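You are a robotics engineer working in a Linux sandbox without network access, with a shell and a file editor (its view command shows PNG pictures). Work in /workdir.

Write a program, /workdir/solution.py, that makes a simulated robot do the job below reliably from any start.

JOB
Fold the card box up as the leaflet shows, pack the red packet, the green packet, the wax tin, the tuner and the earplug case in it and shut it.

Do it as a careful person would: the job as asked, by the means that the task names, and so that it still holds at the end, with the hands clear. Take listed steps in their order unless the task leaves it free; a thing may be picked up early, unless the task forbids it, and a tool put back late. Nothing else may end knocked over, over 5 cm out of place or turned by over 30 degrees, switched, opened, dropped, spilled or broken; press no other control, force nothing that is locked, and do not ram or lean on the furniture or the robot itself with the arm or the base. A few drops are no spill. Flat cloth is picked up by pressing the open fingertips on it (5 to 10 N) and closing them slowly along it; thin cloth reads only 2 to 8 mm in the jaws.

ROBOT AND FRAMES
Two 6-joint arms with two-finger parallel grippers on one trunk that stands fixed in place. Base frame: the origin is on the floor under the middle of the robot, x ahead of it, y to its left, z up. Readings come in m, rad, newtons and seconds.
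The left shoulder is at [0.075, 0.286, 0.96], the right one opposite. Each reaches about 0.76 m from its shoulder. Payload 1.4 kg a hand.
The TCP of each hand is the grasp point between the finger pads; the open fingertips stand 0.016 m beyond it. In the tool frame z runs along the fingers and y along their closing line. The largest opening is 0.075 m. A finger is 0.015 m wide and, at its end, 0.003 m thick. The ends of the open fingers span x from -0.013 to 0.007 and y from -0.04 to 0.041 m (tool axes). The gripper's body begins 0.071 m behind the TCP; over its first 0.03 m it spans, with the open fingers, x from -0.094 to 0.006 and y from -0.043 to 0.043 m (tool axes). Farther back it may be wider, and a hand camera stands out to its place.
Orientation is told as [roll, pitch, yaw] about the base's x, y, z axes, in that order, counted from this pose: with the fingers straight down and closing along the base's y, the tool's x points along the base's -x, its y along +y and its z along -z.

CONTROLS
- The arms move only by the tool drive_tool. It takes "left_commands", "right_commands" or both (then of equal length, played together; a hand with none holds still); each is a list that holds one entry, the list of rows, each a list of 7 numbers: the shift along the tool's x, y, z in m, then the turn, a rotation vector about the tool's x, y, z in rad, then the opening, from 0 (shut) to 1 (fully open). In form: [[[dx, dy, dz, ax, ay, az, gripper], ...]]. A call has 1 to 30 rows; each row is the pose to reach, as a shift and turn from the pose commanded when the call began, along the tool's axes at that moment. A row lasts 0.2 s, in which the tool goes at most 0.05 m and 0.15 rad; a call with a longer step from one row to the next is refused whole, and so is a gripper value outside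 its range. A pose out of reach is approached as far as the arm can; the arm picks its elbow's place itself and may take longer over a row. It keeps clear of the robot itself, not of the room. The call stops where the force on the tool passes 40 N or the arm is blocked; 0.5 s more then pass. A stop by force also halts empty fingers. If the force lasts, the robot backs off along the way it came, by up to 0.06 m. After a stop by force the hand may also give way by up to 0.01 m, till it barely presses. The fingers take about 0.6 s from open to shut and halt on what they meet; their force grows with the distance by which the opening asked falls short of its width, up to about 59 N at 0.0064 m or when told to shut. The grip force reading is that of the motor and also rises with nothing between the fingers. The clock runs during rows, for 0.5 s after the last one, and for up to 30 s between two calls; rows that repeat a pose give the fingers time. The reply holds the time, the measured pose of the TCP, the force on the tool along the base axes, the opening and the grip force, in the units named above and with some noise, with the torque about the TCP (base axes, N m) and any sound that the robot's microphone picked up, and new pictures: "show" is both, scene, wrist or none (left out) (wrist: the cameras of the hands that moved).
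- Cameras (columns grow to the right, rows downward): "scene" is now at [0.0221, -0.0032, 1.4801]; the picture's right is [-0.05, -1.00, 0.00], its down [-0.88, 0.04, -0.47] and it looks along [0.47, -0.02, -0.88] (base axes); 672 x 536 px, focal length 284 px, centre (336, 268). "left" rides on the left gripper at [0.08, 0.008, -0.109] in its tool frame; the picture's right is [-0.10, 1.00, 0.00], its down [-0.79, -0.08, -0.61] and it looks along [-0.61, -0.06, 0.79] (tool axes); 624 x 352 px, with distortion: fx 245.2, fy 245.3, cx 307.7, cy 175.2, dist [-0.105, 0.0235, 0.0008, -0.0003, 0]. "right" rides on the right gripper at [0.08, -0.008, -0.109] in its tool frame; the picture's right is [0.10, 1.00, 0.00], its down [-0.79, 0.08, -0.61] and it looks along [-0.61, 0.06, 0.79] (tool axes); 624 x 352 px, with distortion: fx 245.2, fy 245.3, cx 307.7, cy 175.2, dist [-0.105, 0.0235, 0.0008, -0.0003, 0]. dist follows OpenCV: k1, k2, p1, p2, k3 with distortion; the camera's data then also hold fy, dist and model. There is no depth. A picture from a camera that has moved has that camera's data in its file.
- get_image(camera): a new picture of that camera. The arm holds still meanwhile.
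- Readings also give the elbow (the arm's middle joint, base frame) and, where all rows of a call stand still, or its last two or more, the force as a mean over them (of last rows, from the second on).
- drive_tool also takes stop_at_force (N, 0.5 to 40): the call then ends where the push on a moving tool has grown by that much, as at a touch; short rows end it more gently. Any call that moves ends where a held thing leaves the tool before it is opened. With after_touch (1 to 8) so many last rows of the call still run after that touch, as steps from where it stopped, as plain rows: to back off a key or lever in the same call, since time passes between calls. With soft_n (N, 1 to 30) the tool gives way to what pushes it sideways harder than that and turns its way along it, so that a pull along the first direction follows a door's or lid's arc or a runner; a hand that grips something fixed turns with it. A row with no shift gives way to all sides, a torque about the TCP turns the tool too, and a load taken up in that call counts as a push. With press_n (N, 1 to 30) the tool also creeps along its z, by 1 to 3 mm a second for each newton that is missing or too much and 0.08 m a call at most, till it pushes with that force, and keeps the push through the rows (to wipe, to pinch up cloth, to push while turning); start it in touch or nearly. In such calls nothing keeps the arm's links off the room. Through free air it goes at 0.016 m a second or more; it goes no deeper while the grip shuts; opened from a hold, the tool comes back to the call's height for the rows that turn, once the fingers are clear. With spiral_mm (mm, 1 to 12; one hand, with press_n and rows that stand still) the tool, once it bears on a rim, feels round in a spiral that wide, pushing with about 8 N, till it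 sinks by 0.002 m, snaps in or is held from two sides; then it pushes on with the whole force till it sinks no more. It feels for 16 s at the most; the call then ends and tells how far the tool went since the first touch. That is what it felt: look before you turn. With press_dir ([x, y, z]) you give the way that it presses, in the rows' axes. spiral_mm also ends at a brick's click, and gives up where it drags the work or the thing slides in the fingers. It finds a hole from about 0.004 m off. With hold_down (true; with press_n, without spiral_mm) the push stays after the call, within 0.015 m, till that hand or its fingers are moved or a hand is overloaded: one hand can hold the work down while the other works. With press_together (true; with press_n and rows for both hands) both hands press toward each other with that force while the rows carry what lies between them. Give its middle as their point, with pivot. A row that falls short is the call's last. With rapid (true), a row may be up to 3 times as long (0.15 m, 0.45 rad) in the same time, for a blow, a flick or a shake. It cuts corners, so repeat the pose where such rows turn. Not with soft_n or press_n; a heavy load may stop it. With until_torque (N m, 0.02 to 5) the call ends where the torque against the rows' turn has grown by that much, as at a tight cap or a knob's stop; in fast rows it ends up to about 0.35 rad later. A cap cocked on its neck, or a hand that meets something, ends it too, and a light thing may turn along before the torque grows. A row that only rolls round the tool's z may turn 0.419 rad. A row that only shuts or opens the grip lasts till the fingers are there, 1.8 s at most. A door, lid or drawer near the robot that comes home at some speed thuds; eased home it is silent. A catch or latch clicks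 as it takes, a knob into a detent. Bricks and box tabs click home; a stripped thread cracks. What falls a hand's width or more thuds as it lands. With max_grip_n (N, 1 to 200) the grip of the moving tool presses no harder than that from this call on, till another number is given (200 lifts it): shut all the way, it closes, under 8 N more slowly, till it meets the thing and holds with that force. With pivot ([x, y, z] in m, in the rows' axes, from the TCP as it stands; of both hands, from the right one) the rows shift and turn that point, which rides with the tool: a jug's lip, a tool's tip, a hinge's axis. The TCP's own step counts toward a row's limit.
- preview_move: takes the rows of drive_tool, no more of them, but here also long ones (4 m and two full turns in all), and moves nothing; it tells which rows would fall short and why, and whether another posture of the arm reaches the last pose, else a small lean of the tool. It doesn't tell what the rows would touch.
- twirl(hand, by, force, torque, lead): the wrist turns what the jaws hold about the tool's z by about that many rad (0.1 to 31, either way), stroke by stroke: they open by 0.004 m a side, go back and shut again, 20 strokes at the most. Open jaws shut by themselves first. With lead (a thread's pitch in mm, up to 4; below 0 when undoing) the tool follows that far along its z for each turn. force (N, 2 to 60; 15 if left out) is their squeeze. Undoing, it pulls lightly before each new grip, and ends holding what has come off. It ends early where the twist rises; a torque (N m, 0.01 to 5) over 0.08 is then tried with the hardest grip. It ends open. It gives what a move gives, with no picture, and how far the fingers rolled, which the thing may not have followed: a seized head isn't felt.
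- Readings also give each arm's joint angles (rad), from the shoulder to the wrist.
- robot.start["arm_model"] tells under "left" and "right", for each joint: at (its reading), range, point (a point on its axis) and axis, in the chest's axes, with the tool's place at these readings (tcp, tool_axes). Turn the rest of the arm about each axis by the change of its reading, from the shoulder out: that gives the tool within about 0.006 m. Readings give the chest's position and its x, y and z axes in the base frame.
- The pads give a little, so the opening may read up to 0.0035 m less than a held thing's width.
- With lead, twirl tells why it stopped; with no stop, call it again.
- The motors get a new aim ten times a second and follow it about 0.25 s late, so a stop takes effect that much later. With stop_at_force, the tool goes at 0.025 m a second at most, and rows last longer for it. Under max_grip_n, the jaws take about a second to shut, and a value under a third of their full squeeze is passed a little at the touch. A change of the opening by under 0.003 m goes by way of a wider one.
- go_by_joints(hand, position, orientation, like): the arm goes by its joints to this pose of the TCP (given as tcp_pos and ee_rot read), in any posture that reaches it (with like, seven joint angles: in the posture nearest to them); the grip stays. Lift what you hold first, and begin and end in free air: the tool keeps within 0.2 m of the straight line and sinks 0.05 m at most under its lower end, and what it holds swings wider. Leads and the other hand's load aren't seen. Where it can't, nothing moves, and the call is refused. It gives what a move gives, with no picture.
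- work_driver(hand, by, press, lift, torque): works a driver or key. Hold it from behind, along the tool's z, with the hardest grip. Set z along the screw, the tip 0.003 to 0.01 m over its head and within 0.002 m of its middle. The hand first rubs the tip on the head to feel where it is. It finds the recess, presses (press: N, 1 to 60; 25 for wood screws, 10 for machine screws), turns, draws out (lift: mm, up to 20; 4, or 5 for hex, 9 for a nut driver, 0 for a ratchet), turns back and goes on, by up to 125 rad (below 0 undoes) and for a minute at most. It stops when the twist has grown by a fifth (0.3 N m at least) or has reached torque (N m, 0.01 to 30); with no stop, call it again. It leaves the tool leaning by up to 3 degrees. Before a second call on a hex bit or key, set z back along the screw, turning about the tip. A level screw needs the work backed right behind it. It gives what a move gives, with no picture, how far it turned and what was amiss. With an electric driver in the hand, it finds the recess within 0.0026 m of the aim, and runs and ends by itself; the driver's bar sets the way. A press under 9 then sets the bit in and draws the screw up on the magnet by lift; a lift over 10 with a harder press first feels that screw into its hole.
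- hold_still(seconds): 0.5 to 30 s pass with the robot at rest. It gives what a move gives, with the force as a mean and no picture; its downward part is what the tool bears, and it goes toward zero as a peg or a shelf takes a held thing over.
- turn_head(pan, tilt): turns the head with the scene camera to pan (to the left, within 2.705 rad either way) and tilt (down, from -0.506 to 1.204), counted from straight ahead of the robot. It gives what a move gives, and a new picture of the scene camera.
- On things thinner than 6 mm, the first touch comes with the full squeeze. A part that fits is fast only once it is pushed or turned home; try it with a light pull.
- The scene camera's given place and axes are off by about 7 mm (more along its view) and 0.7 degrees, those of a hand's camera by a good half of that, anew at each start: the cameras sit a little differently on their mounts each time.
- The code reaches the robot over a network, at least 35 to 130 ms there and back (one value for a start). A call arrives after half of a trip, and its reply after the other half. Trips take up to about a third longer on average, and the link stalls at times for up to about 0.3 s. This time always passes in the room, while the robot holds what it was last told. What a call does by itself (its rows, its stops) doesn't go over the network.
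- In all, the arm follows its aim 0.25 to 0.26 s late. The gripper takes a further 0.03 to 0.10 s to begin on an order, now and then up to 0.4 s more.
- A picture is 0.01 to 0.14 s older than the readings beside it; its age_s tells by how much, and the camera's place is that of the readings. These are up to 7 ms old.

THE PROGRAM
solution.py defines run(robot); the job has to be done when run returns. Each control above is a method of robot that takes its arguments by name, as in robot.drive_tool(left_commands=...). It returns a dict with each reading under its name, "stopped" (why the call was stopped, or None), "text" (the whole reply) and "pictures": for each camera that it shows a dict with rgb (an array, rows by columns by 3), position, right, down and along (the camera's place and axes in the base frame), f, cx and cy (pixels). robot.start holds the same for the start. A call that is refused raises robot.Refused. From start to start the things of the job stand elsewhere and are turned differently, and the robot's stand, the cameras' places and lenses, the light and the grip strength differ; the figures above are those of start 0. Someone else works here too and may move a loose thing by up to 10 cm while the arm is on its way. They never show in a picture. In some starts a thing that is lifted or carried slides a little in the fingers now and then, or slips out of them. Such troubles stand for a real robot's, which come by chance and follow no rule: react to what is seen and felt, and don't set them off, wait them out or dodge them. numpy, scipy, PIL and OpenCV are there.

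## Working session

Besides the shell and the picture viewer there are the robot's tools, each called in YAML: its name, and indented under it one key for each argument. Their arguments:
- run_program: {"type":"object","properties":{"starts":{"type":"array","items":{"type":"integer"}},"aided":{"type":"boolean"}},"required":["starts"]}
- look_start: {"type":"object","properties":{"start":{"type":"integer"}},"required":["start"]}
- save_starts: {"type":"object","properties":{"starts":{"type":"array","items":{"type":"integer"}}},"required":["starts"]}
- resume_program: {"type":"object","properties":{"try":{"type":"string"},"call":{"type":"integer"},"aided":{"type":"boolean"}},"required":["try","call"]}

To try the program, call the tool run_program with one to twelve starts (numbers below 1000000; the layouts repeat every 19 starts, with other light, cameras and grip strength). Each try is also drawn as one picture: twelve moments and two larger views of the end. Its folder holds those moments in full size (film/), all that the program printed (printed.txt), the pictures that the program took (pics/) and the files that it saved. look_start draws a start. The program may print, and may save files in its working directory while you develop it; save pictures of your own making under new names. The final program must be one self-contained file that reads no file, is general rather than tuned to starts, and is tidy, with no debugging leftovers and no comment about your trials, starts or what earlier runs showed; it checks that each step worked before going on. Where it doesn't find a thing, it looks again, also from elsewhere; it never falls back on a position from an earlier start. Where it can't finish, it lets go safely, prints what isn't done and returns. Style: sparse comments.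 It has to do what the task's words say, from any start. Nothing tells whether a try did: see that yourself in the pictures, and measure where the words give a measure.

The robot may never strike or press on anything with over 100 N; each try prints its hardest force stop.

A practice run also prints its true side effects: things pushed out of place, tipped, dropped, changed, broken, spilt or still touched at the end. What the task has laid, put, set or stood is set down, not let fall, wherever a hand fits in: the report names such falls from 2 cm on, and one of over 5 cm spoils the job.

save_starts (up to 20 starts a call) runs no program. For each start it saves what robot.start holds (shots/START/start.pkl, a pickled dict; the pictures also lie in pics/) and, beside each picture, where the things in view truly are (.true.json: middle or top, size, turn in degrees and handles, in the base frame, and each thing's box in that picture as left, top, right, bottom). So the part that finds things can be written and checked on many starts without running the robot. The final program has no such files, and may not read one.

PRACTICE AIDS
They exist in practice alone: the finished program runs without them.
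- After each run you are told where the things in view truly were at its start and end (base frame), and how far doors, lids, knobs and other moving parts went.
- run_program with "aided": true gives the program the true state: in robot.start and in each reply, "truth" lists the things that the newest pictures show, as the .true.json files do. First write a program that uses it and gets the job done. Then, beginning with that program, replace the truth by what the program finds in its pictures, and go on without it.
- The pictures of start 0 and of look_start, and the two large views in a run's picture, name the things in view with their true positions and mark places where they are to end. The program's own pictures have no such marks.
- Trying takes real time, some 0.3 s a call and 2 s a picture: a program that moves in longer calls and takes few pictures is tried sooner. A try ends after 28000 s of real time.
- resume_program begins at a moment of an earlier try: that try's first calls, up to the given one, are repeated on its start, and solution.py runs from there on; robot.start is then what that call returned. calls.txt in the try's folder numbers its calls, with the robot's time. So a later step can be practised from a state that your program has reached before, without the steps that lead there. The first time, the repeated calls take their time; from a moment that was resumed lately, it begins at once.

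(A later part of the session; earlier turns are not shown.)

```bash
cd /workdir && cat src/p6_job.py
```

```text
SETTING = 25
SIDES = {-1: 'left', 1: 'right'}
LOCKED = {'front': 89.5, 'top': 82, 'inner': 97, **{name: 89.5 for name in PANELS if name.endswith(('side', 'front ear'))}}


class Bench:
    """The hands, what is known of the box, and the moves that all folds share."""

    def __init__(self, robot):
        self.robot, self.hands = robot, Hands(robot)
        self.box = self.clutter = None
        self.working, self.further = [], collections.Counter()

    @property
    def left(self):
        return self.hands.arms['left']

    @property
    def right(self):
        return self.hands.arms['right']

    def achieve(self, what, creases, done, action, tries=12):
        """Repeat an action until its result is seen."""
        self.working = creases
        for _ in range(tries):
            if done():
                return
            mark(self, what)
            try:
                action()
            except Trouble as trouble:
                note('TROUBLE', str(trouble)[:70], trace(trouble))
                print(f'{what}: {trouble}')
                self.recover()
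        if not done():
            raise Failure(what)

    def recover(self):
        self.hands.withdraw()
        self.look()

    def expect(self, changes):
        self.box = self.box.changed(changes)

    def watch(self):
        for h in ('right', 'left'):
            self.hands.park(h)
        return [self.hands.picture(name) for name in ('scene', 'right', 'left')]

    def look(self, changes=None):
        """See how the box lies now; changes are the angles that the last move should have left."""
        fixed = LOCKED if self.hands.clicks else {}
        unsure = [name for name in (self.working if changes is None else changes) if name not in fixed]
        guess = self.box.changed({**(changes or {}), **fixed})
        loose = [name for name in PANELS if guess[name] > 35 and name not in (*unsure, *fixed, 'back', 'lid')]
        seen = track(self.watch(), guess, unsure, loose)
        self.box = seen.changed({name: (seen[name] + guess[name]) / 2 for name in unsure
                                 if abs(seen[name] - guess[name]) < 7 and name not in ('back', 'lid')})

    def find_flat(self):
        """Find the flat blank with the head's camera; tells how far it has moved."""
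        hands, before = self.hands, self.box
        for h in sorted(hands.arms, key=lambda h: -abs(hands.pose(h)[0][1])):
            hands.park(h, aside=True)
        for pan in (0.1, 0.4, -0.3):
            if hands.head is None:
                self.robot.turn_head(pan=pan, tilt=1.1)
                hands.hold(1)
            view = hands.picture('scene')
            box, score = find_outline(view, Box(0.4, 0.2, 0), range(-180, 180, 3))
            if score > 0.45:
                break
        else:
            raise Failure('finding the blank')
        self.box = refine([view], box, {'x': 0.02, 'y': 0.02, 'yaw': 5}, (6, 4, 3, 2))
        if hands.head is None and align_camera(view, self.box, 0.007, 0.012, (4, 3, 2)) is not None:
            hands.head = view.eye, view.axes
        self.clutter = Clutter(view, self.box)
        note('flat', score, self.box.place * [1e3, 1e3, 1], off_first_station(self.left, self.box.place))
        return np.inf if before is None else np.linalg.norm(self.box.at(0, 200, 0) - before.at(0, 200, 0))

    def learn_arm(self, h):
        for _ in range(3):
            try:
                calibrate(self.hands, h, self.box)
                good = True
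            except Trouble as trouble:
                note('TROUBLE', trouble)
                print(trouble)
                good = False
            if self.find_flat() < 0.003 and good:
                return
            self.hands.arms[h].error = Arm.PRIOR.copy()
        raise Failure(f'gauging the {h} arm')

    def push_blank(self):
        """Push the flat blank by an edge, with the fingertips sliding lightly on the table."""
        path = []
        for tip in plan_push(self.left, self.box, self.clutter):
            lean = np.interp(np.linalg.norm((tip - self.left.root)[:2]), (0.43, 0.57), (0, 36))
            R = rz(self.left.bearing(tip)) @ ry(-lean) @ DOWN
            path.append(self.left.pushing((tip - R @ [0.005, 0, FINGERTIP], R, 0.001), -3 * UP, tip))
        self.hands.travel('left', raised(path[0], 0.025))
        self.hands.go('left', path[0], *path, speed=0.05, wait=2)
        self.hands.go('left', raised(path[-1], 0.04), speed=0.08)

    def lay_blank(self):
        for _ in range(20):
            if off_first_station(self.left, self.box.place) < 1:
                return
            try:
                self.push_blank()
            except Trouble:
                self.hands.withdraw()
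            self.find_flat()
        raise Failure('pushing the blank into reach')

    def crease(self, name, spot, length=0.0):
        return Crease(self.left, self.box, name, spot, length)

    def lift_flap(self, crease, to=55, spare=0.005):
        """One fingertip pins the card by the crease while the other hooks the flap's edge and lifts it."""
        hands, above = self.hands, crease.pinch(0, 0, 0.005)
        hands.travel('left', raised(crease.pinch(0, 0, spare), 0.008), 0.1)
        hands.settle('left', raised(above, 0.005))
        hands.go('left', crease.pinch(0, 4, 0.005), crease.pinch(0, 4), crease.pinch(0, 4), crease.pinch(0, 21), speed=0.04)
        hands.go('left', opened(crease.pinch(0, 21), 0.02), max_grip_n=12, wait=3)
        for angle in swing(10, to):
            hands.go('left', opened(crease.pinch(angle, min(21, 29 - angle / 4)), 0.02), turn=0.3)
            hooked = hands.gap('left') > crease.length - 0.012
            if not hooked:
                break
        note(' lift', angle, round(hands.gap('left') * 1e3))
        hands.go('left', crease.pinch(angle - 5, 0, 0.007), raised(crease.pinch(angle / 2, 0, 0.007), 0.07))
        return hooked

    def grasp(self, *path):
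        self.hands.go('left', *path, speed=0.06, max_grip_n=200, wait=4)
        if not 0.0008 < self.hands.gap('left') < 0.0055:
            raise Trouble('the card is not between the fingers')

    def take_flap(self, crease, rest):
        """Get the pads on both faces of a raised flap; returns its angle and the fingertips' radius."""
        hands, angle = self.hands, max(rest, 36)
        edge = crease.place + crease.length * crease.ray(rest)
        overlap = min(crease.length - 0.014, 0.028, (edge[2] - TABLE - 0.008) / np.sin(np.radians(angle)))
        mouth = edge + crease.ray(angle + 90) * (0.008 if rest < 36 else 0)
        wide = np.interp(rest, (45, 65), (0.026, 0.042))
        hands.travel('left', crease.hand(mouth + 0.02 * crease.ray(angle) + 0.03 * UP, max(angle, 50), wide), 0.1)
        hands.go('left', crease.hand(mouth + 0.015 * crease.ray(angle), angle, wide),
                 off_table(crease.hand(mouth - 0.004 * crease.ray(angle), angle, wide)),
                 off_table(crease.hand(mouth - overlap * crease.ray(angle), angle, wide - 0.004)), speed=0.06)
        self.grasp(*[off_table(crease.grip(angle, crease.length - overlap, gap)) for gap in (0.016, 0.008, 0)])
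        return angle, crease.length - overlap

    def let_go(self, h, gap=0.025):
        pose = opened(self.hands.aim(h), gap)
        self.hands.go(h, pose, pose, pose, backed(pose, 0.04))

    def fold_flap(self, name, spot, length, to, most, slant=0):
        """Raise a flap, or bend a raised one so far over that it springs back to where it should stand."""
        crease = self.crease(name, spot, length)
        crease.slant = max(crease.slant, slant)
        if length * np.sin(np.radians(self.box[name])) < 0.0135:
            self.lift_flap(crease)
            return self.look({name: 23 + self.box[name] / 2})
        start, radius = self.take_flap(crease, self.box[name])
        deep = length - radius > 0.018
        end = min(most, to + self.further[name]) if deep else 85
        self.hands.go('left', *[crease.grip(a, radius) for a in swing(start, end)], wait=2)
        if deep:
            self.further[name] += 4
            for _ in range(self.further[name] // 4):
                self.hands.hold(SETTING)
        note(' bent', self.robot.true.get(name))
        self.hands.go('left', *[crease.grip(a, radius) for a in swing(end, sprung(end) + (10 if deep else 2))])
        self.let_go('left')
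        self.look({name: sprung(end) + 9.5 * deep})

    def slide_box(self, *places):
        """Take the box by a standing side and slide it."""
        box, grips = self.box, []
        for (y, slant), s, flip in itertools.product(((0, 0), (25, 0), (50, 0), (45, 18), (45, -18)), SIDES, (1, -1)):
            name = f'{SIDES[s]} side'
            if box[name] > 55 and (y < 30 or box[f'{SIDES[s]} back ear'] < 20):
                crease, angle = self.crease(name, (91.5 * s, y), 0.045), min(box[name] + 1, 90)
                crease.flip = flip
                grips.append(crease.hand(crease.place + 0.02 * crease.ray(angle), angle, 0, slant))
        if not grips:
            raise Trouble('no side stands to take the box by')
        grip = max(grips, key=lambda g: min(map(self.left.ease, [g, backed(g, 0.04), *carried(g, box, places), *carried(backed(g, 0.04), box, places)])))
        self.hands.travel('left', opened(backed(grip, 0.04), 0.03), 0.1)
        self.grasp(opened(grip, 0.03), grip)
        self.hands.go('left', grip, *self.left.as_far_as(carried(grip, box, places)), speed=0.12, turn=0.5, wait=1)
        p, R = self.hands.pose('left')
        turn = R @ grip[1].T
        self.expect(dict(zip(PLACE, (*(p + turn @ (box.at(0, 0, 0) - grip[0]))[:2], wrap(box['yaw'] + np.degrees(rotvec(turn)[2]))))))
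        self.let_go('left')
        self.look({})

    def bring(self, place, within=0.02):
        """Slide the box to a place, round the other things, unless it lies there."""
        for _ in range(4):
            here = self.box.place
            way = place - here
            if np.linalg.norm(way[:2]) < within and abs(way[2]) < 350 * within:
                return
            goal = here + way / np.ceil(abs(way[2]) / 135 + 1e-6)

            def cost(aside):
                places = np.vstack([np.linspace(end, (here + goal) / 2 + aside, 6) for end in (here, goal)])
                return self.clutter.crowding(places, self.box.rim()).sum() + np.linalg.norm(aside) + (places[-1, 0] < 0.3)
            aside = min((vec(x, y, 0) for x in (0, -0.04) for y in (0, -0.04, 0.04) if abs(way[2]) > 40 or x == y == 0), key=cost)
            self.slide_box((here + goal) / 2 + aside, goal)

    def near_arm(self, x, y, yaw):
        """A place for the box, following the left arm's own offset."""
        return vec(max(x + self.left.error[6], TABLE_FROM + 0.02), y + self.left.error[7], yaw)

    def pin(self, h, y, press):
        """Shut fingertips pin the card, leaning toward their own arm."""
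        crease = Crease(self.hands.arms[h], self.box, *(('back', (-15, y)) if h == 'left' else ('front', (10, y))), 0)
        pose = crease.hand(crease.place + 0.003 * UP, 48, 0, 0)
        self.hands.travel(h, raised(pose, 0.02), 0.1)
        self.hands.go(h, pose, crease.arm.pushing(pose, -press * UP, crease.place), speed=0.08)
        return pose


class Folder(Bench):
    """The folds of the leaflet."""

    def fold_side(self, s):
        name = f'{SIDES[s]} side'
        if s > 0:
            self.bring(station(self.left, (91.5, 20), -22, 0.31, -90), 0.035)
        elif self.box[name] < 12 and off_first_station(self.left, self.box.place) > 1.25:
            self.lay_blank()
        self.fold_flap(name, (91.5 * s, 20), 0.045, 140, 143)

    def swing_ear(self, side, end):
        """One fingertip pins the flat wall while the other swings the ear in."""
        self.bring(self.near_arm(0.315, 0.17, -68) if end > 0 else self.near_arm(0.35, 0.19, 10))
        box, hands, name = self.box, self.hands, f"{SIDES[side]} {'back' if end > 0 else 'front'} ear"
        pin = box.at(35 * side, 92 if end > 0 else -108, 3)

        def compass(angle, press):
            foot = pin - 0.0001 * press * UP
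            span = box.at((91.5 - 40 * np.sin(np.radians(angle))) * side, (68.5 + 40 * np.cos(np.radians(angle))) * end, 3) - pin
            span += np.interp(angle, (70, 105), (0.14, 0.45)) * np.linalg.norm(span) * UP
            closing = unit(span)
            pose = tip_pose(foot + span / 2, unit(closing * closing[2] - UP), -side * end * closing, np.linalg.norm(span))
            return self.left.pushing(pose, -press * UP, foot)
        arc = swing(0, (140 if end > 0 else 120) + min(self.further[name], 8))
        hands.travel('left', raised(compass(-26, 0), 0.05), 0.1)
        hands.go('left', raised(compass(-26, 0), 0.008), speed=0.08, max_grip_n=200)
        hands.go('left', compass(-26, 16), *[compass(a, 16) for a in arc], speed=0.05, turn=0.5, wait=2)
        self.further[name] += 4
        hands.hold(SETTING)
        note(' swung', self.robot.true.get(name))
        hands.go('left', *[compass(a, 16) for a in swing(arc[-1], 48)], compass(48, 0), raised(compass(48, 0), 0.07), speed=0.1)
        self.look({name: 93 if end > 0 else 76})

    def curl_front(self):
        """Bend the crease at the top of the front wall while that wall is pinned flat."""
        self.bring(station(self.left, (-22, -116.5), -20, 0.3, 8))
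        if self.box['top'] + self.box['inner'] < 13:
            crease = self.crease('top', (-22, -116.5), 0.0495)
            # A fingertip on the narrow top strip would leave all of the bend to the next crease.
            crease.inset = 0.005
            lifted = self.lift_flap(crease, 48)
            self.expect({'inner': 5})
            self.look({'top': 10})
            if not lifted:
                return
        hands, crease = self.hands, Crease(self.right, self.box, 'top', (50, -116.5), 0.0495)
        crease.flip = 1

        def curling(angle, push, radius=0.03, gap=0.02):
            tip = crease.place + radius * crease.ray(angle) + 0.002 * crease.ray(angle - 90)
            return self.right.pushing(crease.hand(tip + gap / 2 * crease.ray(130), 40, gap, -12), push * crease.ray(angle + 90), tip)
        held = self.pin('left', -104, 20)
        hands.travel('right', backed(curling(1, 0, 0.06, 0.05), 0.05), 0.1)
        hands.go('right', curling(1, 0, 0.06, 0.05), max_grip_n=200)
        # A crease that has given is soft, and too hard a push then slides off the flap.
        soft = self.box['top'] + self.box['inner'] > 29
        push = 4.5 + self.further['soft top'] % 3 * 2 if soft else 8 + min(self.further['top'], 1)
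        self.further['soft top' if soft else 'top'] += 1
        hands.go('right', curling(2, 0, 0.046, 0.045), curling(12, 1, 0.038, 0.038), curling(25, push / 2 - 1, 0.033, 0.028),
                 curling(42, push - 1.5, 0.032), *[curling(a, push, 0.032) for a in (55, 70)],
                 *[curling(a, min(push, 6.5)) for a in range(85, 131, 15)], speed=0.07, wait=2)
        hands.hold(10)
        note(' curled', self.robot.true.get('top'), self.robot.true.get('inner'), push)
        hands.go('right', curling(100, 2), curling(70, 0), backed(curling(60, 0), 0.04))
        hands.go('left', held, backed(held, 0.06))
        self.expect({'inner': 10})
        self.look({'top': 66})

    def hold_side(self, side, press):
        """The left hand grips a side, sets it upright and holds the box down by it."""
        crease = self.crease(f'{SIDES[side]} side', (91.5 * side, 58), 0.045)
        start, upright = (crease.hand(crease.place + 0.024 * crease.ray(a), a, 0, 25 * side * crease.flip) for a in (80, 92))
        self.hands.travel('left', opened(backed(start, 0.04), 0.03), 0.1)
        self.hands.go('left', opened(start, 0.03), start, max_grip_n=200, wait=3)
        self.hands.go('left', self.left.pushing(upright, -press * UP - crease.way, upright[0]), speed=0.08)
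        return upright

    def seat_front(self):
        """Press on the standing double wall until its tabs drop into their slots, squeezing it again if need be."""
        hands, crease = self.hands, self.crease('front', (0, -68))

        def over(height, gap, turn=0):
            return crease.place + (height + FINGERTIP) * UP, rz(self.box['yaw'] + turn) @ DOWN, gap
        if self.further['front']:
            hands.travel('left', over(0.06, 0.04), 0.1)
            hands.go('left', over(0.008, 0.04), speed=0.06, max_grip_n=200)
            hands.go('left', over(0.008, 0), wait=6)
            hands.go('left', *[over(0.008, 0.04)] * 4, over(0.06, 0.04))
        self.further['front'] += 1
        ridge = over(0.046, 0.07, -90)
        hands.travel('left', raised(ridge, 0.02), 0.1)
        hands.go('left', ridge, self.left.pushing(ridge, -18 * UP, ridge[0]), speed=0.04, wait=4)
        hands.go('left', ridge, raised(ridge, 0.04), speed=0.08)
        self.look()

    def roll_front(self):
        """Raise the front wall, roll the inner wall over the ears and squeeze its tabs home."""
        if self.box['front'] > 72:
            return self.seat_front()
        if self.box['front'] < 13:
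            self.bring(station(self.left, (-22, -116.5), -20, 0.3, 8), 0.05)
            self.lift_flap(self.crease('front', (-18, -71.5), 0.047), spare=0.02)
            return self.look({'front': 22})
        self.bring(self.near_arm(0.36, 0.16, -20), 0.015)
        hands, crease = self.hands, Crease(self.right, self.box, 'front', (30, -71.5), 0.045)
        crease.flip, rest = 1, max(22, self.box['front'])

        def raising(front, push):
            tip = crease.place + np.interp(rest, (22, 35), (0.038, 0.033)) * crease.ray(front) + 0.002 * crease.ray(front - 90)
            return self.right.pushing(crease.hand(tip + 0.035 * crease.ray(130), 40, 0.07, -5), push * crease.ray(front + 95), tip)

        def rolling(top, inner, angle):
            tip, across = on_inner_wall(crease, 90, top, inner, 0.031, CARD / 2), crease.ray(angle - 90)
            gap = (CARD / 2 - (tip - crease.place) @ crease.way) / (across @ crease.way)
            return crease.hand(tip + gap / 2 * across, angle, gap, -18)

        def astride(height, width, gap, slant=-18):
            return crease.hand(crease.place + height * UP - (width - CARD) / 2 * crease.way, 88, gap, slant)

        def lean(pose, push, press, **options):
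            hands.go('right', self.right.pushing(pose, -push * crease.way - press * UP, pose[0]), speed=0.06, **options)
        held = self.pin('left', 35, 18)
        hands.travel('right', backed(raising(rest - 10, 0), 0.06), 0.1)
        hands.go('right', raising(rest - 10, 0), max_grip_n=200)
        hands.go('right', *[raising(a, np.interp(a - rest, (2, 18, 66), (2.5, 5, 7.8))) for a in swing(rest + 2, 88, 16)], speed=0.06)
        if np.linalg.norm(hands.pose('right')[0] - raising(88, 0)[0]) > 0.028:
            raise Trouble('the finger slid off the front wall')
        lean(rolling(65, 12, 50), 7, 2)
        lean(rolling(80, 15, 58), 6, 6)
        hands.go('left', held)
        hands.go('left', self.hold_side(-1, 0))
        self.let_go('left')
        held = self.hold_side(1, 8)
        note(' held', self.robot.news())
        lean(rolling(90, 30, 76), 2, 4)
        lean(rolling(90, 60, 88), 2, 4)
        lean(astride(0.006, 0.034, 0.034), 2, 4, wait=3)
        lean(astride(0.006, 0.034, 0.034), 2, 0)
        lean(astride(0.006, 0.012, 0), 1, 0, wait=5)
        for slant in (-8, -22, -8, -18):
            lean(astride(0.007, 0.01, 0, slant), 1, 0)
        note(' squeezed', hands.gap('right') * 1e3, self.robot.news())
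        lean(astride(0.007, 0.01, 0), 1, 0, max_grip_n=10, wait=5)
        hands.move({'right': [astride(0.007, 0.01, 0)], 'left': [held]})
        self.let_go('left')
        self.let_go('right', 0.04)
        self.look({'front': 88, 'top': 72, 'inner': 105})

    def fold_tuck(self):
        self.bring(station(self.left, (-20, 249.5), 12, 0.29, 0), 0.03)
        self.fold_flap('flap', (-20, 249.5), 0.0375, 120, 128)

    def fold_wing(self, s):
        self.bring(station(self.left, (86.5 * s, 195), *((2, 0.3) if s > 0 else (-20, 0.32)), 90), 0.03)
        self.fold_flap(f'{SIDES[s]} wing', (86.5 * s, 203), 0.038, 151, 153, 14)

    def lid_spot(self, hinge, back, lid, radius):
        return hinge.place + 0.045 * hinge.ray(back) + radius * hinge.ray(back + lid) + CARD / 2 * hinge.ray(back + lid - 90)

    def tipping(self, back, lid, push, radius=0.115, gap=0.0):
        """A left fingertip on the outside of the lid."""
        hinge = self.crease('back', (-10, 71.5))
        tip = self.lid_spot(hinge, back, lid, radius)
        return self.left.pushing(hinge.hand(tip + gap / 2 * hinge.ray(-50), 40, gap, 10), push * hinge.ray(back + lid + 100), tip)

    def stand_lid(self):
        """Reach behind the open lid and push it upright."""
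        back, lid = self.box['back'], self.box['lid']
        self.hands.travel('left', self.tipping(back, lid - 9, 0, 0.17), 0.2)
        self.hands.go('left', self.tipping(back, lid - 9, 0),
                      *[self.tipping(a, lid, 1.2) for a in swing(back, 91)], speed=0.1)

    def raise_back(self):
        """Lift the lid by its flap, or push it on until the back wall stands."""
        self.bring(self.near_arm(0.33, 0.15, -5), 0.025)
        hands, start, flap = self.hands, self.box['back'], self.box['flap']
        crease = self.crease('back', (-20, 71.5))

        def grip(back, gap=0.0):
            return crease.hand(crease.place + 0.178 * crease.ray(back) + 0.016 * crease.ray(back + flap), back + flap, gap, 0)
        held = self.pin('right', 0, 9)
        if start < 15:
            hands.travel('left', backed(grip(start, 0.03), 0.04), 0.1)
            self.grasp(grip(start, 0.03), grip(start))
            arc = self.left.as_far_as(map(grip, swing(30, 64, 4)))
            hands.go('left', *map(grip, swing(start, 30)), *arc, wait=2)
            hands.hold(SETTING)
            hands.go('left', *arc[::-1], grip(30))
            self.let_go('left')
        else:
            self.stand_lid()
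            hands.go('left', self.tipping(92, 10, 1.5), wait=2)
            hands.hold(SETTING)
            note(' up', self.robot.true.get('back'), self.robot.true.get('lid'))
            hands.go('left', *[self.tipping(a, 0, 0) for a in swing(92, 40)], self.tipping(40, 0, 0, 0.18), speed=0.1)
        hands.go('right', held, backed(held, 0.09))
        self.look({'back': 22 if start < 15 else 46})

    def shut(self):
        """The left hand folds the lid down and backs the box while the right pushes the flap in."""
        hands, rest, start = self.hands, self.box['flap'], min(self.box['lid'], 35)
        hinge, wall = self.crease('back', (-10, 71.5)), Crease(self.right, self.box, 'front', (-10, -71.5), 0)

        def on_lid(lid, push, backing=0):
            tip = self.lid_spot(hinge, 90, lid, 0.062)
            span = hinge.place + 0.004 * hinge.way + 0.0355 * UP - tip
            pose = hinge.hand(tip + span / 2, 90 + np.degrees(np.arcsin(unit(span)[2])), np.linalg.norm(span), 10)
            return self.left.pushing(pose, push * hinge.ray(lid + 180) - backing * hinge.way, tip)

        def on_flap(lid, flap, push):
            total = 90 + lid + flap
            tip = hinge.place + 0.045 * UP + 0.133 * hinge.ray(90 + lid) + 0.023 * hinge.ray(total) + 0.003 * hinge.ray(total - 90)
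            return self.right.pushing(wall.hand(tip, 42, 0, 0), push * hinge.ray(total + 90), tip)
        stop = wall.hand(wall.place + 0.034 * UP + 0.004 * wall.way, 42, 0, 0)
        hands.travel('right', backed(stop, 0.03), 0.1)
        hands.go('right', stop)
        self.stand_lid()
        hands.move({'left': [self.tipping(90, start + (35 - start) * t, 1 + 2 * t, 0.115 - 0.053 * t, 0.07 * t) for t in np.linspace(0, 1, 5)]
                    + [on_lid(a, 3) for a in swing(43, 63)],
                    'right': [self.right.pushing(stop, -1.5 * wall.way, stop[0])]}, speed=0.08)
        hands.go('right', backed(stop, 0.04), raised(backed(stop, 0.04), 0.05), on_flap(63, rest - 35, 0))
        hands.go('right', on_flap(63, rest - 5, 0))
        for flap in (85, 100, 118):
            push = max(0, flap - rest) / 9
            hands.move({'left': [on_lid(63, 3, 0.7 * push)], 'right': [on_flap(63, flap, push)]}, speed=0.06)
        note(' pushed', self.robot.news())
        for lid in (70, 79):
            hands.move({'left': [on_lid(lid, 6, 0.7 * push)], 'right': [on_flap(lid, 118, push)]}, speed=0.04)
        hands.move({'left': [on_lid(80, 5)], 'right': [on_flap(79, 100, 0), backed(on_flap(77, 90, 0), 0.06)]}, speed=0.08)
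        for push in range(4, 13, 2):
            hands.go('left', on_lid(90, push), speed=0.05, wait=5)
            if hands.pose('left')[0][2] < on_lid(90, 0)[0][2] + 0.001:
                break
        hands.hold(SETTING)
        hands.go('left', on_lid(90, 0), backed(opened(on_lid(90, 0), OPENING), 0.12), speed=0.06)
        self.look({'back': 88, 'lid': 92, 'flap': 87})

    def fold_up(self):
        def fold(name, least, action, *arguments):
            self.achieve(f'folding the {name}', [name], lambda: self.box[name] > least - max(0, self.further[name] - 8),
                         lambda: action(*arguments))
        for s in SIDES:
            fold(f'{SIDES[s]} side', 75, self.fold_side, s)
        for s in (1, -1):
            fold(f'{SIDES[s]} front ear', 63, self.swing_ear, s, -1)
        self.achieve('bending the top of the front wall', ['top'], lambda: self.box['top'] + self.box['inner'] > 58, self.curl_front)
        self.achieve('locking the front wall', ['front', 'top', 'inner'],
                     lambda: self.hands.clicks and self.further['front'], self.roll_front)
        fold('flap', 58, self.fold_tuck)
        for s in (1, -1):
            fold(f'{SIDES[s]} wing', 83.5, self.fold_wing, s)
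        for s in (1, -1):
            fold(f'{SIDES[s]} back ear', 87, self.swing_ear, s, 1)
        fold('back', 35, self.raise_back)
```

```bash
cd /workdir && cat src/p1_arm.py src/p2_motion.py
```

```text
"""Fold a card mailer box from its flat blank, pack five things in it and shut it."""
import collections
import contextlib
import functools
import itertools
import re

import cv2
import numpy as np
from scipy.ndimage import gaussian_filter1d
from scipy.optimize import least_squares
from scipy.spatial import ConvexHull
from scipy.spatial.transform import Rotation

TABLE = 0.72
TABLE_FROM = 0.275
FINGERTIP = 0.016
OPENING = 0.075
UP = np.array([0.0, 0.0, 1.0])
DOWN = np.diag([-1.0, 1.0, -1.0])
LIMITS = np.array([[-2.583, 3.019], [-1.535, 2.059], [0.035, 3.054],
                   [-1.535, 1.535], [0.035, 3.106], [-2.059, 2.059]])
STIFFNESS = np.array([80.0, 80.0, 85.0, 12.0, 11.0, 11.0])


class Trouble(Exception):
    """An attempt at a step did not work."""


class Failure(Exception):
    """A step cannot be done."""


def vec(*v):
    return np.array(v, float)


def unit(v):
    return v / np.linalg.norm(v, axis=-1, keepdims=True)


def rotv(v):
    return cv2.Rodrigues(np.asarray(v, float))[0]


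def rotvec(R):
    return Rotation.from_matrix(R).as_rotvec()


def rx(deg):
    return rotv([np.radians(deg), 0, 0])


def ry(deg):
    return rotv([0, np.radians(deg), 0])


def rz(deg):
    return rotv([0, 0, np.radians(deg)])


def wrap(deg, period=360):
    return (deg + period / 2) % period - period / 2


def cross(a, b):
    return vec(a[1] * b[2] - a[2] * b[1], a[2] * b[0] - a[0] * b[2], a[0] * b[1] - a[1] * b[0])


class Arm:
    """Kinematics of one arm, and the difference between where it reads and where it is."""

    # joint offsets, base shift, base tilt, sag of the joints, camera shift, camera turn
    PRIOR = np.r_[[0] * 11, 0.01, 0.015, 0.05, 0.1, 0.1, [0] * 6]
    SPREAD = np.r_[[0.04] * 6, [0.02] * 3, [0.005] * 2, 0.008, 0.01, 0.03, 0.04, 0.1, [0.005] * 3, [0.007] * 3]

    def __init__(self, name):
        self.name = name
        self.side = 1.0 if name == 'left' else -1.0
        self.base = vec(0.06, 0.3 * self.side, 0.96)
        self.error, self.mount, self.hidden = self.PRIOR.copy(), None, 0

    @property
    def root(self):
        return self.base + self.error[6:9]

    def bearing(self, p):
        return np.degrees(np.arctan2(p[1] - self.root[1], p[0] - self.root[0]))

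    def joints(self, p, R):
        """Joint angles for a read pose, and their margin to the limits."""
        wrist = p - R @ [0.044, 0, 0.1663] - self.base
        az = np.arctan2(wrist[1], wrist[0])
        out, z = vec(np.cos(az), np.sin(az), 0), R[:, 2]
        lean = np.arcsin(max(-1, min(1, z[1] * out[0] - z[0] * out[1])))
        pitch = np.arctan2(z @ out, z[2]) % (2 * np.pi)
        u, v = wrist @ out - 0.02 - 0.074 * np.sin(pitch), wrist[2] - 0.074 * np.cos(pitch)
        c = (u * u + v * v - 0.264 ** 2 - 0.2523 ** 2) / (2 * 0.264 * 0.2523)
        bend = np.arccos(max(-1, min(1, c)))
        lift = np.arctan2(u, v) - np.arctan2(0.2523 * np.sin(bend), 0.264 + 0.2523 * np.cos(bend))
        x = np.cos(pitch) * out - np.sin(pitch) * UP
        roll = np.arctan2(cross(x, R[:, 0]) @ z, x @ R[:, 0])
        q = vec(-self.side * az, lift, bend + 0.2402, pitch - lift - bend - 0.2402,
                np.pi / 2 + self.side * lean, -self.side * roll)
        return q, min((q - LIMITS[:, 0]).min(), (LIMITS[:, 1] - q).min(), (0.99 - c) * 2)

    def chain(self, q):
        """Tool pose and the places of shoulder, elbow and both wrist joints."""
        out = vec(np.cos(q[0]), -self.side * np.sin(q[0]), 0)

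        def way(a):
            return np.sin(a) * out + np.cos(a) * UP
        shoulder = self.base + 0.02 * out
        elbow = shoulder + 0.264 * way(q[1])
        fore = elbow + 0.2523 * way(q[1] + q[2] - 0.2402)
        pitch, lean = q[1] + q[2] + q[3], self.side * (q[4] - np.pi / 2)
        wrist = fore + 0.074 * way(pitch)
        z = np.cos(lean) * way(pitch) + np.sin(lean) * cross(UP, out)
        x = rotv(-self.side * q[5] * z) @ way(pitch + np.pi / 2)
        R = np.array([x, cross(z, x), z]).T
        return wrist + R @ [0.044, 0, 0.1663], R, (shoulder, elbow, fore, wrist)

    def levers(self, q):
        """Lever of the hand's weight about each joint but the first."""
        _, R, (shoulder, elbow, fore, wrist) = self.chain(q)
        across = cross(UP, unit(shoulder - self.base))
        weight = wrist + R @ [0.015, 0, 0.06]
        axes = (across, across, across, self.side * cross(unit(wrist - fore), across), -self.side * R[:, 2])
        return np.array([-cross(a, weight - at)[2] for a, at in zip(axes, (shoulder, elbow, fore, wrist, wrist))])

    def placed(self, q, levers, error):
        p, R, _ = self.chain(q + error[:6] + np.r_[0, error[11:16] * levers])
        tilt = rotv([error[9], error[10], 0])
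        return self.base + tilt @ (p - self.base) + error[6:9], tilt @ R

    def camera(self, p, R, error):
        return p + R @ (self.mount[0] + error[16:19]), R @ rotv(error[19:]) @ self.mount[1]

    def real(self, p, R):
        q = self.joints(p, R)[0]
        return self.placed(q, self.levers(q), self.error)

    def read(self, p, R):
        tilt = rotv([self.error[9], self.error[10], 0]).T
        q = self.joints(self.base + tilt @ (p - self.error[6:9] - self.base), tilt @ R)[0] - self.error[:6]
        return self.chain(q - np.r_[0, self.error[11:16] * self.levers(q)])[:2]

    def margin(self, p, R):
        return min(self.joints(p - self.error[6:9], R)[1] + 0.02, self.joints(*self.read(p, R))[1])

    def as_far_as(self, poses):
        """The part of a path that is in reach."""
        return list(itertools.takewhile(lambda pose: self.margin(*pose[:2]) > 0, poses))

    def pushing(self, pose, force, at, torque=np.zeros(3)):
        """The pose to command so that the soft arm stays at this one while it pushes with a force at a point."""
        q = self.joints(*pose[:2])[0]
        (p, R, _), give = self.chain(q), np.zeros(6)
        for j, step in enumerate(np.eye(6) * 1e-5):
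            moved, turned, _ = self.chain(q + step)
            spin = rotvec(turned @ R.T)
            give[j] = (force @ (moved - p + cross(spin, at - p)) + torque @ spin) / 1e-5 / STIFFNESS[j]
        return (*self.chain(q + give)[:2], pose[2])

    def spheres(self, p, R, gap):
        """Rows of x, y, z and radius that cover the hand (but for its fingertips) and the forearm."""
        y = gap / 2
        hand = [(x, s * w, z, r) for s in (1, -1) for x, w, z, r in (
            (-0.002, y + 0.007, -0.035, 0.008), (-0.045, y + 0.007, -0.035, 0.008),
            (-0.008, y + 0.014, -0.06, 0.015), (-0.08, y + 0.01, -0.065, 0.015),
            (-0.01, 0.027, -0.086, 0.018), (-0.044, 0.027, -0.086, 0.018), (-0.078, 0.027, -0.086, 0.018))]
        hand += [(-0.044, 0, z, 0.03) for z in (-0.11, -0.14, -0.175)]
        hand = np.array(hand + [(0.088, 0.008 * self.side, -0.12, 0.024), (0.04, 0, -0.135, 0.01)])
        hand[:, :3] = hand[:, :3] @ R.T + p
        shoulder, elbow, fore, wrist = self.chain(self.joints(p, R)[0])[2]
        motor = wrist + 0.07 * cross(unit(wrist - fore), cross(UP, unit(shoulder - self.base)))
        links = [[*(fore + (elbow - fore) * t), 0.038] for t in np.arange(0, 1, 0.15)]
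        return np.vstack([hand, [*motor, 0.038], [*wrist, 0.038], links])

    def room(self, p, R, gap=OPENING):
        """Clearance of the arm from the table and from the robot's stand."""
        x, _, z, r = self.spheres(*self.read(p, R), gap).T
        stand = np.hypot(np.maximum(x - 0.168, 0), np.maximum(z - 0.865, 0)) - r
        return min(stand.min(), (self.spheres(p, R, gap)[:, 2] - r - TABLE).min())

    def ease(self, pose):
        """Below nought where a pose cannot be had, 1 where it is well clear of all limits."""
        return min(1, self.margin(*pose[:2]) / 0.15, (self.room(*pose) - 0.01) / 0.025)


# place, heading and lean of a parked hand
WATCH = {'left': ((0.29, 0.43, 0.9), -58, 28), 'right': ((0.27, -0.16, 0.92), 70, 34)}
ASIDE = {'left': ((0.25, 0.52, 0.95), 45, 0), 'right': ((0.3, -0.47, 0.93), -20, 0)}


class Hands:
    """Moves the hands to real poses; a pose is (TCP, tool axes, opening in m)."""

    def __init__(self, robot):
        self.robot = robot
        self.reply = robot.start
        self.arms = {h: Arm(h) for h in ('left', 'right')}
        self.sent = {h: self.reading(h) for h in self.arms}
        self.opening = {h: min(OPENING, self.gap(h)) for h in self.arms}
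        self.lost, self.clicks, self.head = set(), 0, None
        for h, arm in self.arms.items():
            view, (p, R) = View(robot.start['pictures'][h]), self.reading(h)
            arm.mount = R.T @ (view.eye - p), R.T @ view.axes

    def reading(self, h):
        return vec(*self.reply[h + '_tcp_pos']), Rotation.from_euler('xyz', self.reply[h + '_ee_rot']).as_matrix() @ DOWN

    def pose(self, h):
        return self.arms[h].real(*self.reading(h))

    def aim(self, h):
        return (*self.arms[h].real(*self.sent[h]), self.opening[h])

    def gap(self, h):
        return self.reply[h + '_finger_gap']

    def squeeze(self, h):
        return self.reply[h + '_gripper_force']

    def rows(self, paths, speed, turn):
        rows = {h: [] for h in paths}
        last = {h: self.aim(h) for h in paths}
        for i in range(max(map(len, paths.values()))):
            goal = {h: path[min(i, len(path) - 1)] for h, path in paths.items()}
            spin = {h: rotvec(last[h][1].T @ goal[h][1]) for h in paths}
            time = max(max(np.linalg.norm(goal[h][0] - last[h][0]) / speed, np.linalg.norm(spin[h]) / turn) for h in paths)
            count = max(1, int(np.ceil(time / 0.2)))
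            for h in paths:
                (p, R, gap), (q, _, to) = last[h], goal[h]
                rows[h] += [(p + (q - p) * t, R @ rotv(spin[h] * t), gap + (to - gap) * t)
                            for t in np.arange(1, count + 1) / count]
            last = goal
        return rows

    def move(self, paths, speed=0.2, turn=0.65, wait=0, anyhow=False, carrying=False, **options):
        """Drive the hands through their lists of poses."""
        rows = {h: part + part[-1:] * wait for h, part in self.rows(paths, speed, turn).items()}
        for h in rows:
            if not anyhow and min(self.arms[h].margin(p, R) for p, R, _ in rows[h]) < min(-0.01, self.arms[h].margin(*self.aim(h)[:2]) - 0.02):
                note('unreachable', *[(i, len(rows[h]), p * 1e3, np.degrees(self.arms[h].joints(p, R)[0])) for i, (p, R, _) in enumerate(rows[h]) if self.arms[h].margin(p, R) < -0.01][:1])
                raise Trouble(f'the {h} hand cannot reach')
        for i in range(0, len(rows[h]), 30):
            stopped = self.drive({h: [(*self.arms[h].read(p, R), gap) for p, R, gap in part[i:i + 30]]
                                  for h, part in rows.items()}, options)
            if stopped and 'left the tool' in stopped and not carrying:
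                row = re.search(r'in row (\d+)', self.reply['text'])
                done = min(i + (int(row[1]) if row else 30), len(rows[h]) - 1)
                return self.move({h: part[done:] for h, part in rows.items()}, 0.2, 0.65, **options)
            if stopped:
                raise Trouble(stopped)

    def drive(self, rows, options):
        commands = {}
        for h, part in rows.items():
            p0, R0 = self.sent[h]
            commands[h + '_commands'] = [[np.r_[R0.T @ (p - p0), rotvec(R0.T @ R), np.clip(gap / OPENING, 0, 1)].tolist()
                                          for p, R, gap in part]]
        try:
            self.reply = self.robot.drive_tool(**commands, **options)
        except self.robot.Refused as refusal:
            raise Trouble(f'a move was refused: {refusal}')
        for h, part in rows.items():
            self.sent[h], self.opening[h] = part[-1][:2], part[-1][2]
        self.listen()
        stopped = 'a move fell short' if 'out of reach' in self.reply['text'] else self.reply['stopped']
        if stopped:
            self.sent = {h: self.reading(h) for h in self.arms}
            self.lost = set(self.arms)
        return stopped

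    def listen(self):
        self.clicks += ''.join(re.findall(r'heard.*', self.reply['text'])).count('click')

    def hold(self, seconds):
        self.reply = {**self.reply, **self.robot.hold_still(seconds=seconds)}
        self.listen()

    def go(self, h, *poses, **options):
        return self.move({h: poses}, **options)

    def travel(self, h, pose, over=0.08, **options):
        """Go to a pose through free air, turning as the joints allow and keeping the TCP over a height."""
        arm, ends = self.arms[h], []
        for p, R, gap in (self.aim(h), pose):
            rise = max(0, TABLE + over - p[2])
            while rise > 0 and arm.margin(p + rise * UP, R) < 0.02:
                rise -= 0.01
            ends.append((p + max(0, rise) * UP, R, gap))
        a, b = (arm.joints(*arm.read(p, R))[0] for p, R, _ in ends)
        path = []
        for t in np.linspace(0, 1, int(np.abs(b - a).max() / 0.25) + 2)[1:-1]:
            p, R = arm.real(*arm.chain(a + (b - a) * t)[:2])
            dip = max(0, min(end[0][2] for end in ends) - p[2])
            path.append((p + dip * UP if arm.margin(p + dip * UP, R) > 0 else p, R, pose[2]))
        self.go(h, ends[0], *path, ends[1], pose, **options)

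    def settle(self, h, pose, within=0.001, **options):
        """Go to a pose and take out what the joints' friction leaves; returns the pose commanded."""
        p, R, gap = pose
        self.go(h, pose, speed=0.1, **options)
        for _ in range(4):
            at, axes = self.pose(h)
            if np.linalg.norm(pose[0] - at) < within:
                break
            p, R = p + 0.7 * (pose[0] - at), rotv(0.7 * rotvec(pose[1] @ axes.T)) @ R
            self.go(h, (p, R, gap), **options)
        return p, R, gap

    def park(self, h, aside=False):
        """Put a hand where its camera watches the work, or right out of the way."""
        p, heading, lean = (ASIDE if aside else WATCH)[h]
        pose = vec(*p), rz(heading) @ ry(-lean) @ DOWN, OPENING
        if np.linalg.norm(self.aim(h)[0] - p) > 0.0005:
            self.travel(h, pose, 0.14)
        if h in self.lost:
            # After a stop only a move by joints makes the commanded pose known again.
            p, R = self.sent[h] = self.arms[h].read(*pose[:2])
            try:
                self.reply = {**self.reply, **self.robot.go_by_joints(
                    hand=h, position=p.tolist(), orientation=Rotation.from_matrix(R @ DOWN).as_euler('xyz').tolist())}
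                self.lost.discard(h)
            except self.robot.Refused:
                self.sent[h] = self.reading(h)

    def withdraw(self):
        """Let go and get both hands clear, from wherever they are."""
        low = sorted((h for h in self.arms if np.linalg.norm(self.pose(h)[0] - WATCH[h][0]) > 0.03), reverse=True)
        for h in low:
            pose = *self.pose(h), min(OPENING, self.gap(h) + 0.02)
            for path in ([pose] * 4, [backed(pose, 0.04)], [raised(backed(pose, 0.04), 0.05)]):
                with contextlib.suppress(Trouble):
                    self.go(h, *path, speed=0.08, anyhow=True)
        for h in ('right', 'left') * 2:
            with contextlib.suppress(Trouble):
                self.park(h)

    def camera(self, h, p, R):
        """Where a hand's camera really is at a read pose."""
        arm = self.arms[h]
        return arm.camera(*arm.real(p, R), arm.error)

    def picture(self, name):
        self.reply = {**self.reply, **self.robot.get_image(camera=name)}
        view = View(self.reply['pictures'][name])
        if name in self.arms:
            view.eye, view.axes = self.camera(name, *self.reading(name))
            view.hidden = view.hidden + self.arms[name].hidden
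        elif self.head:
            view.eye, view.axes = self.head
        for h in self.arms.keys() - {name}:
            view.hide(self.arms[h].spheres(*self.pose(h), self.gap(h)))
        return view
```

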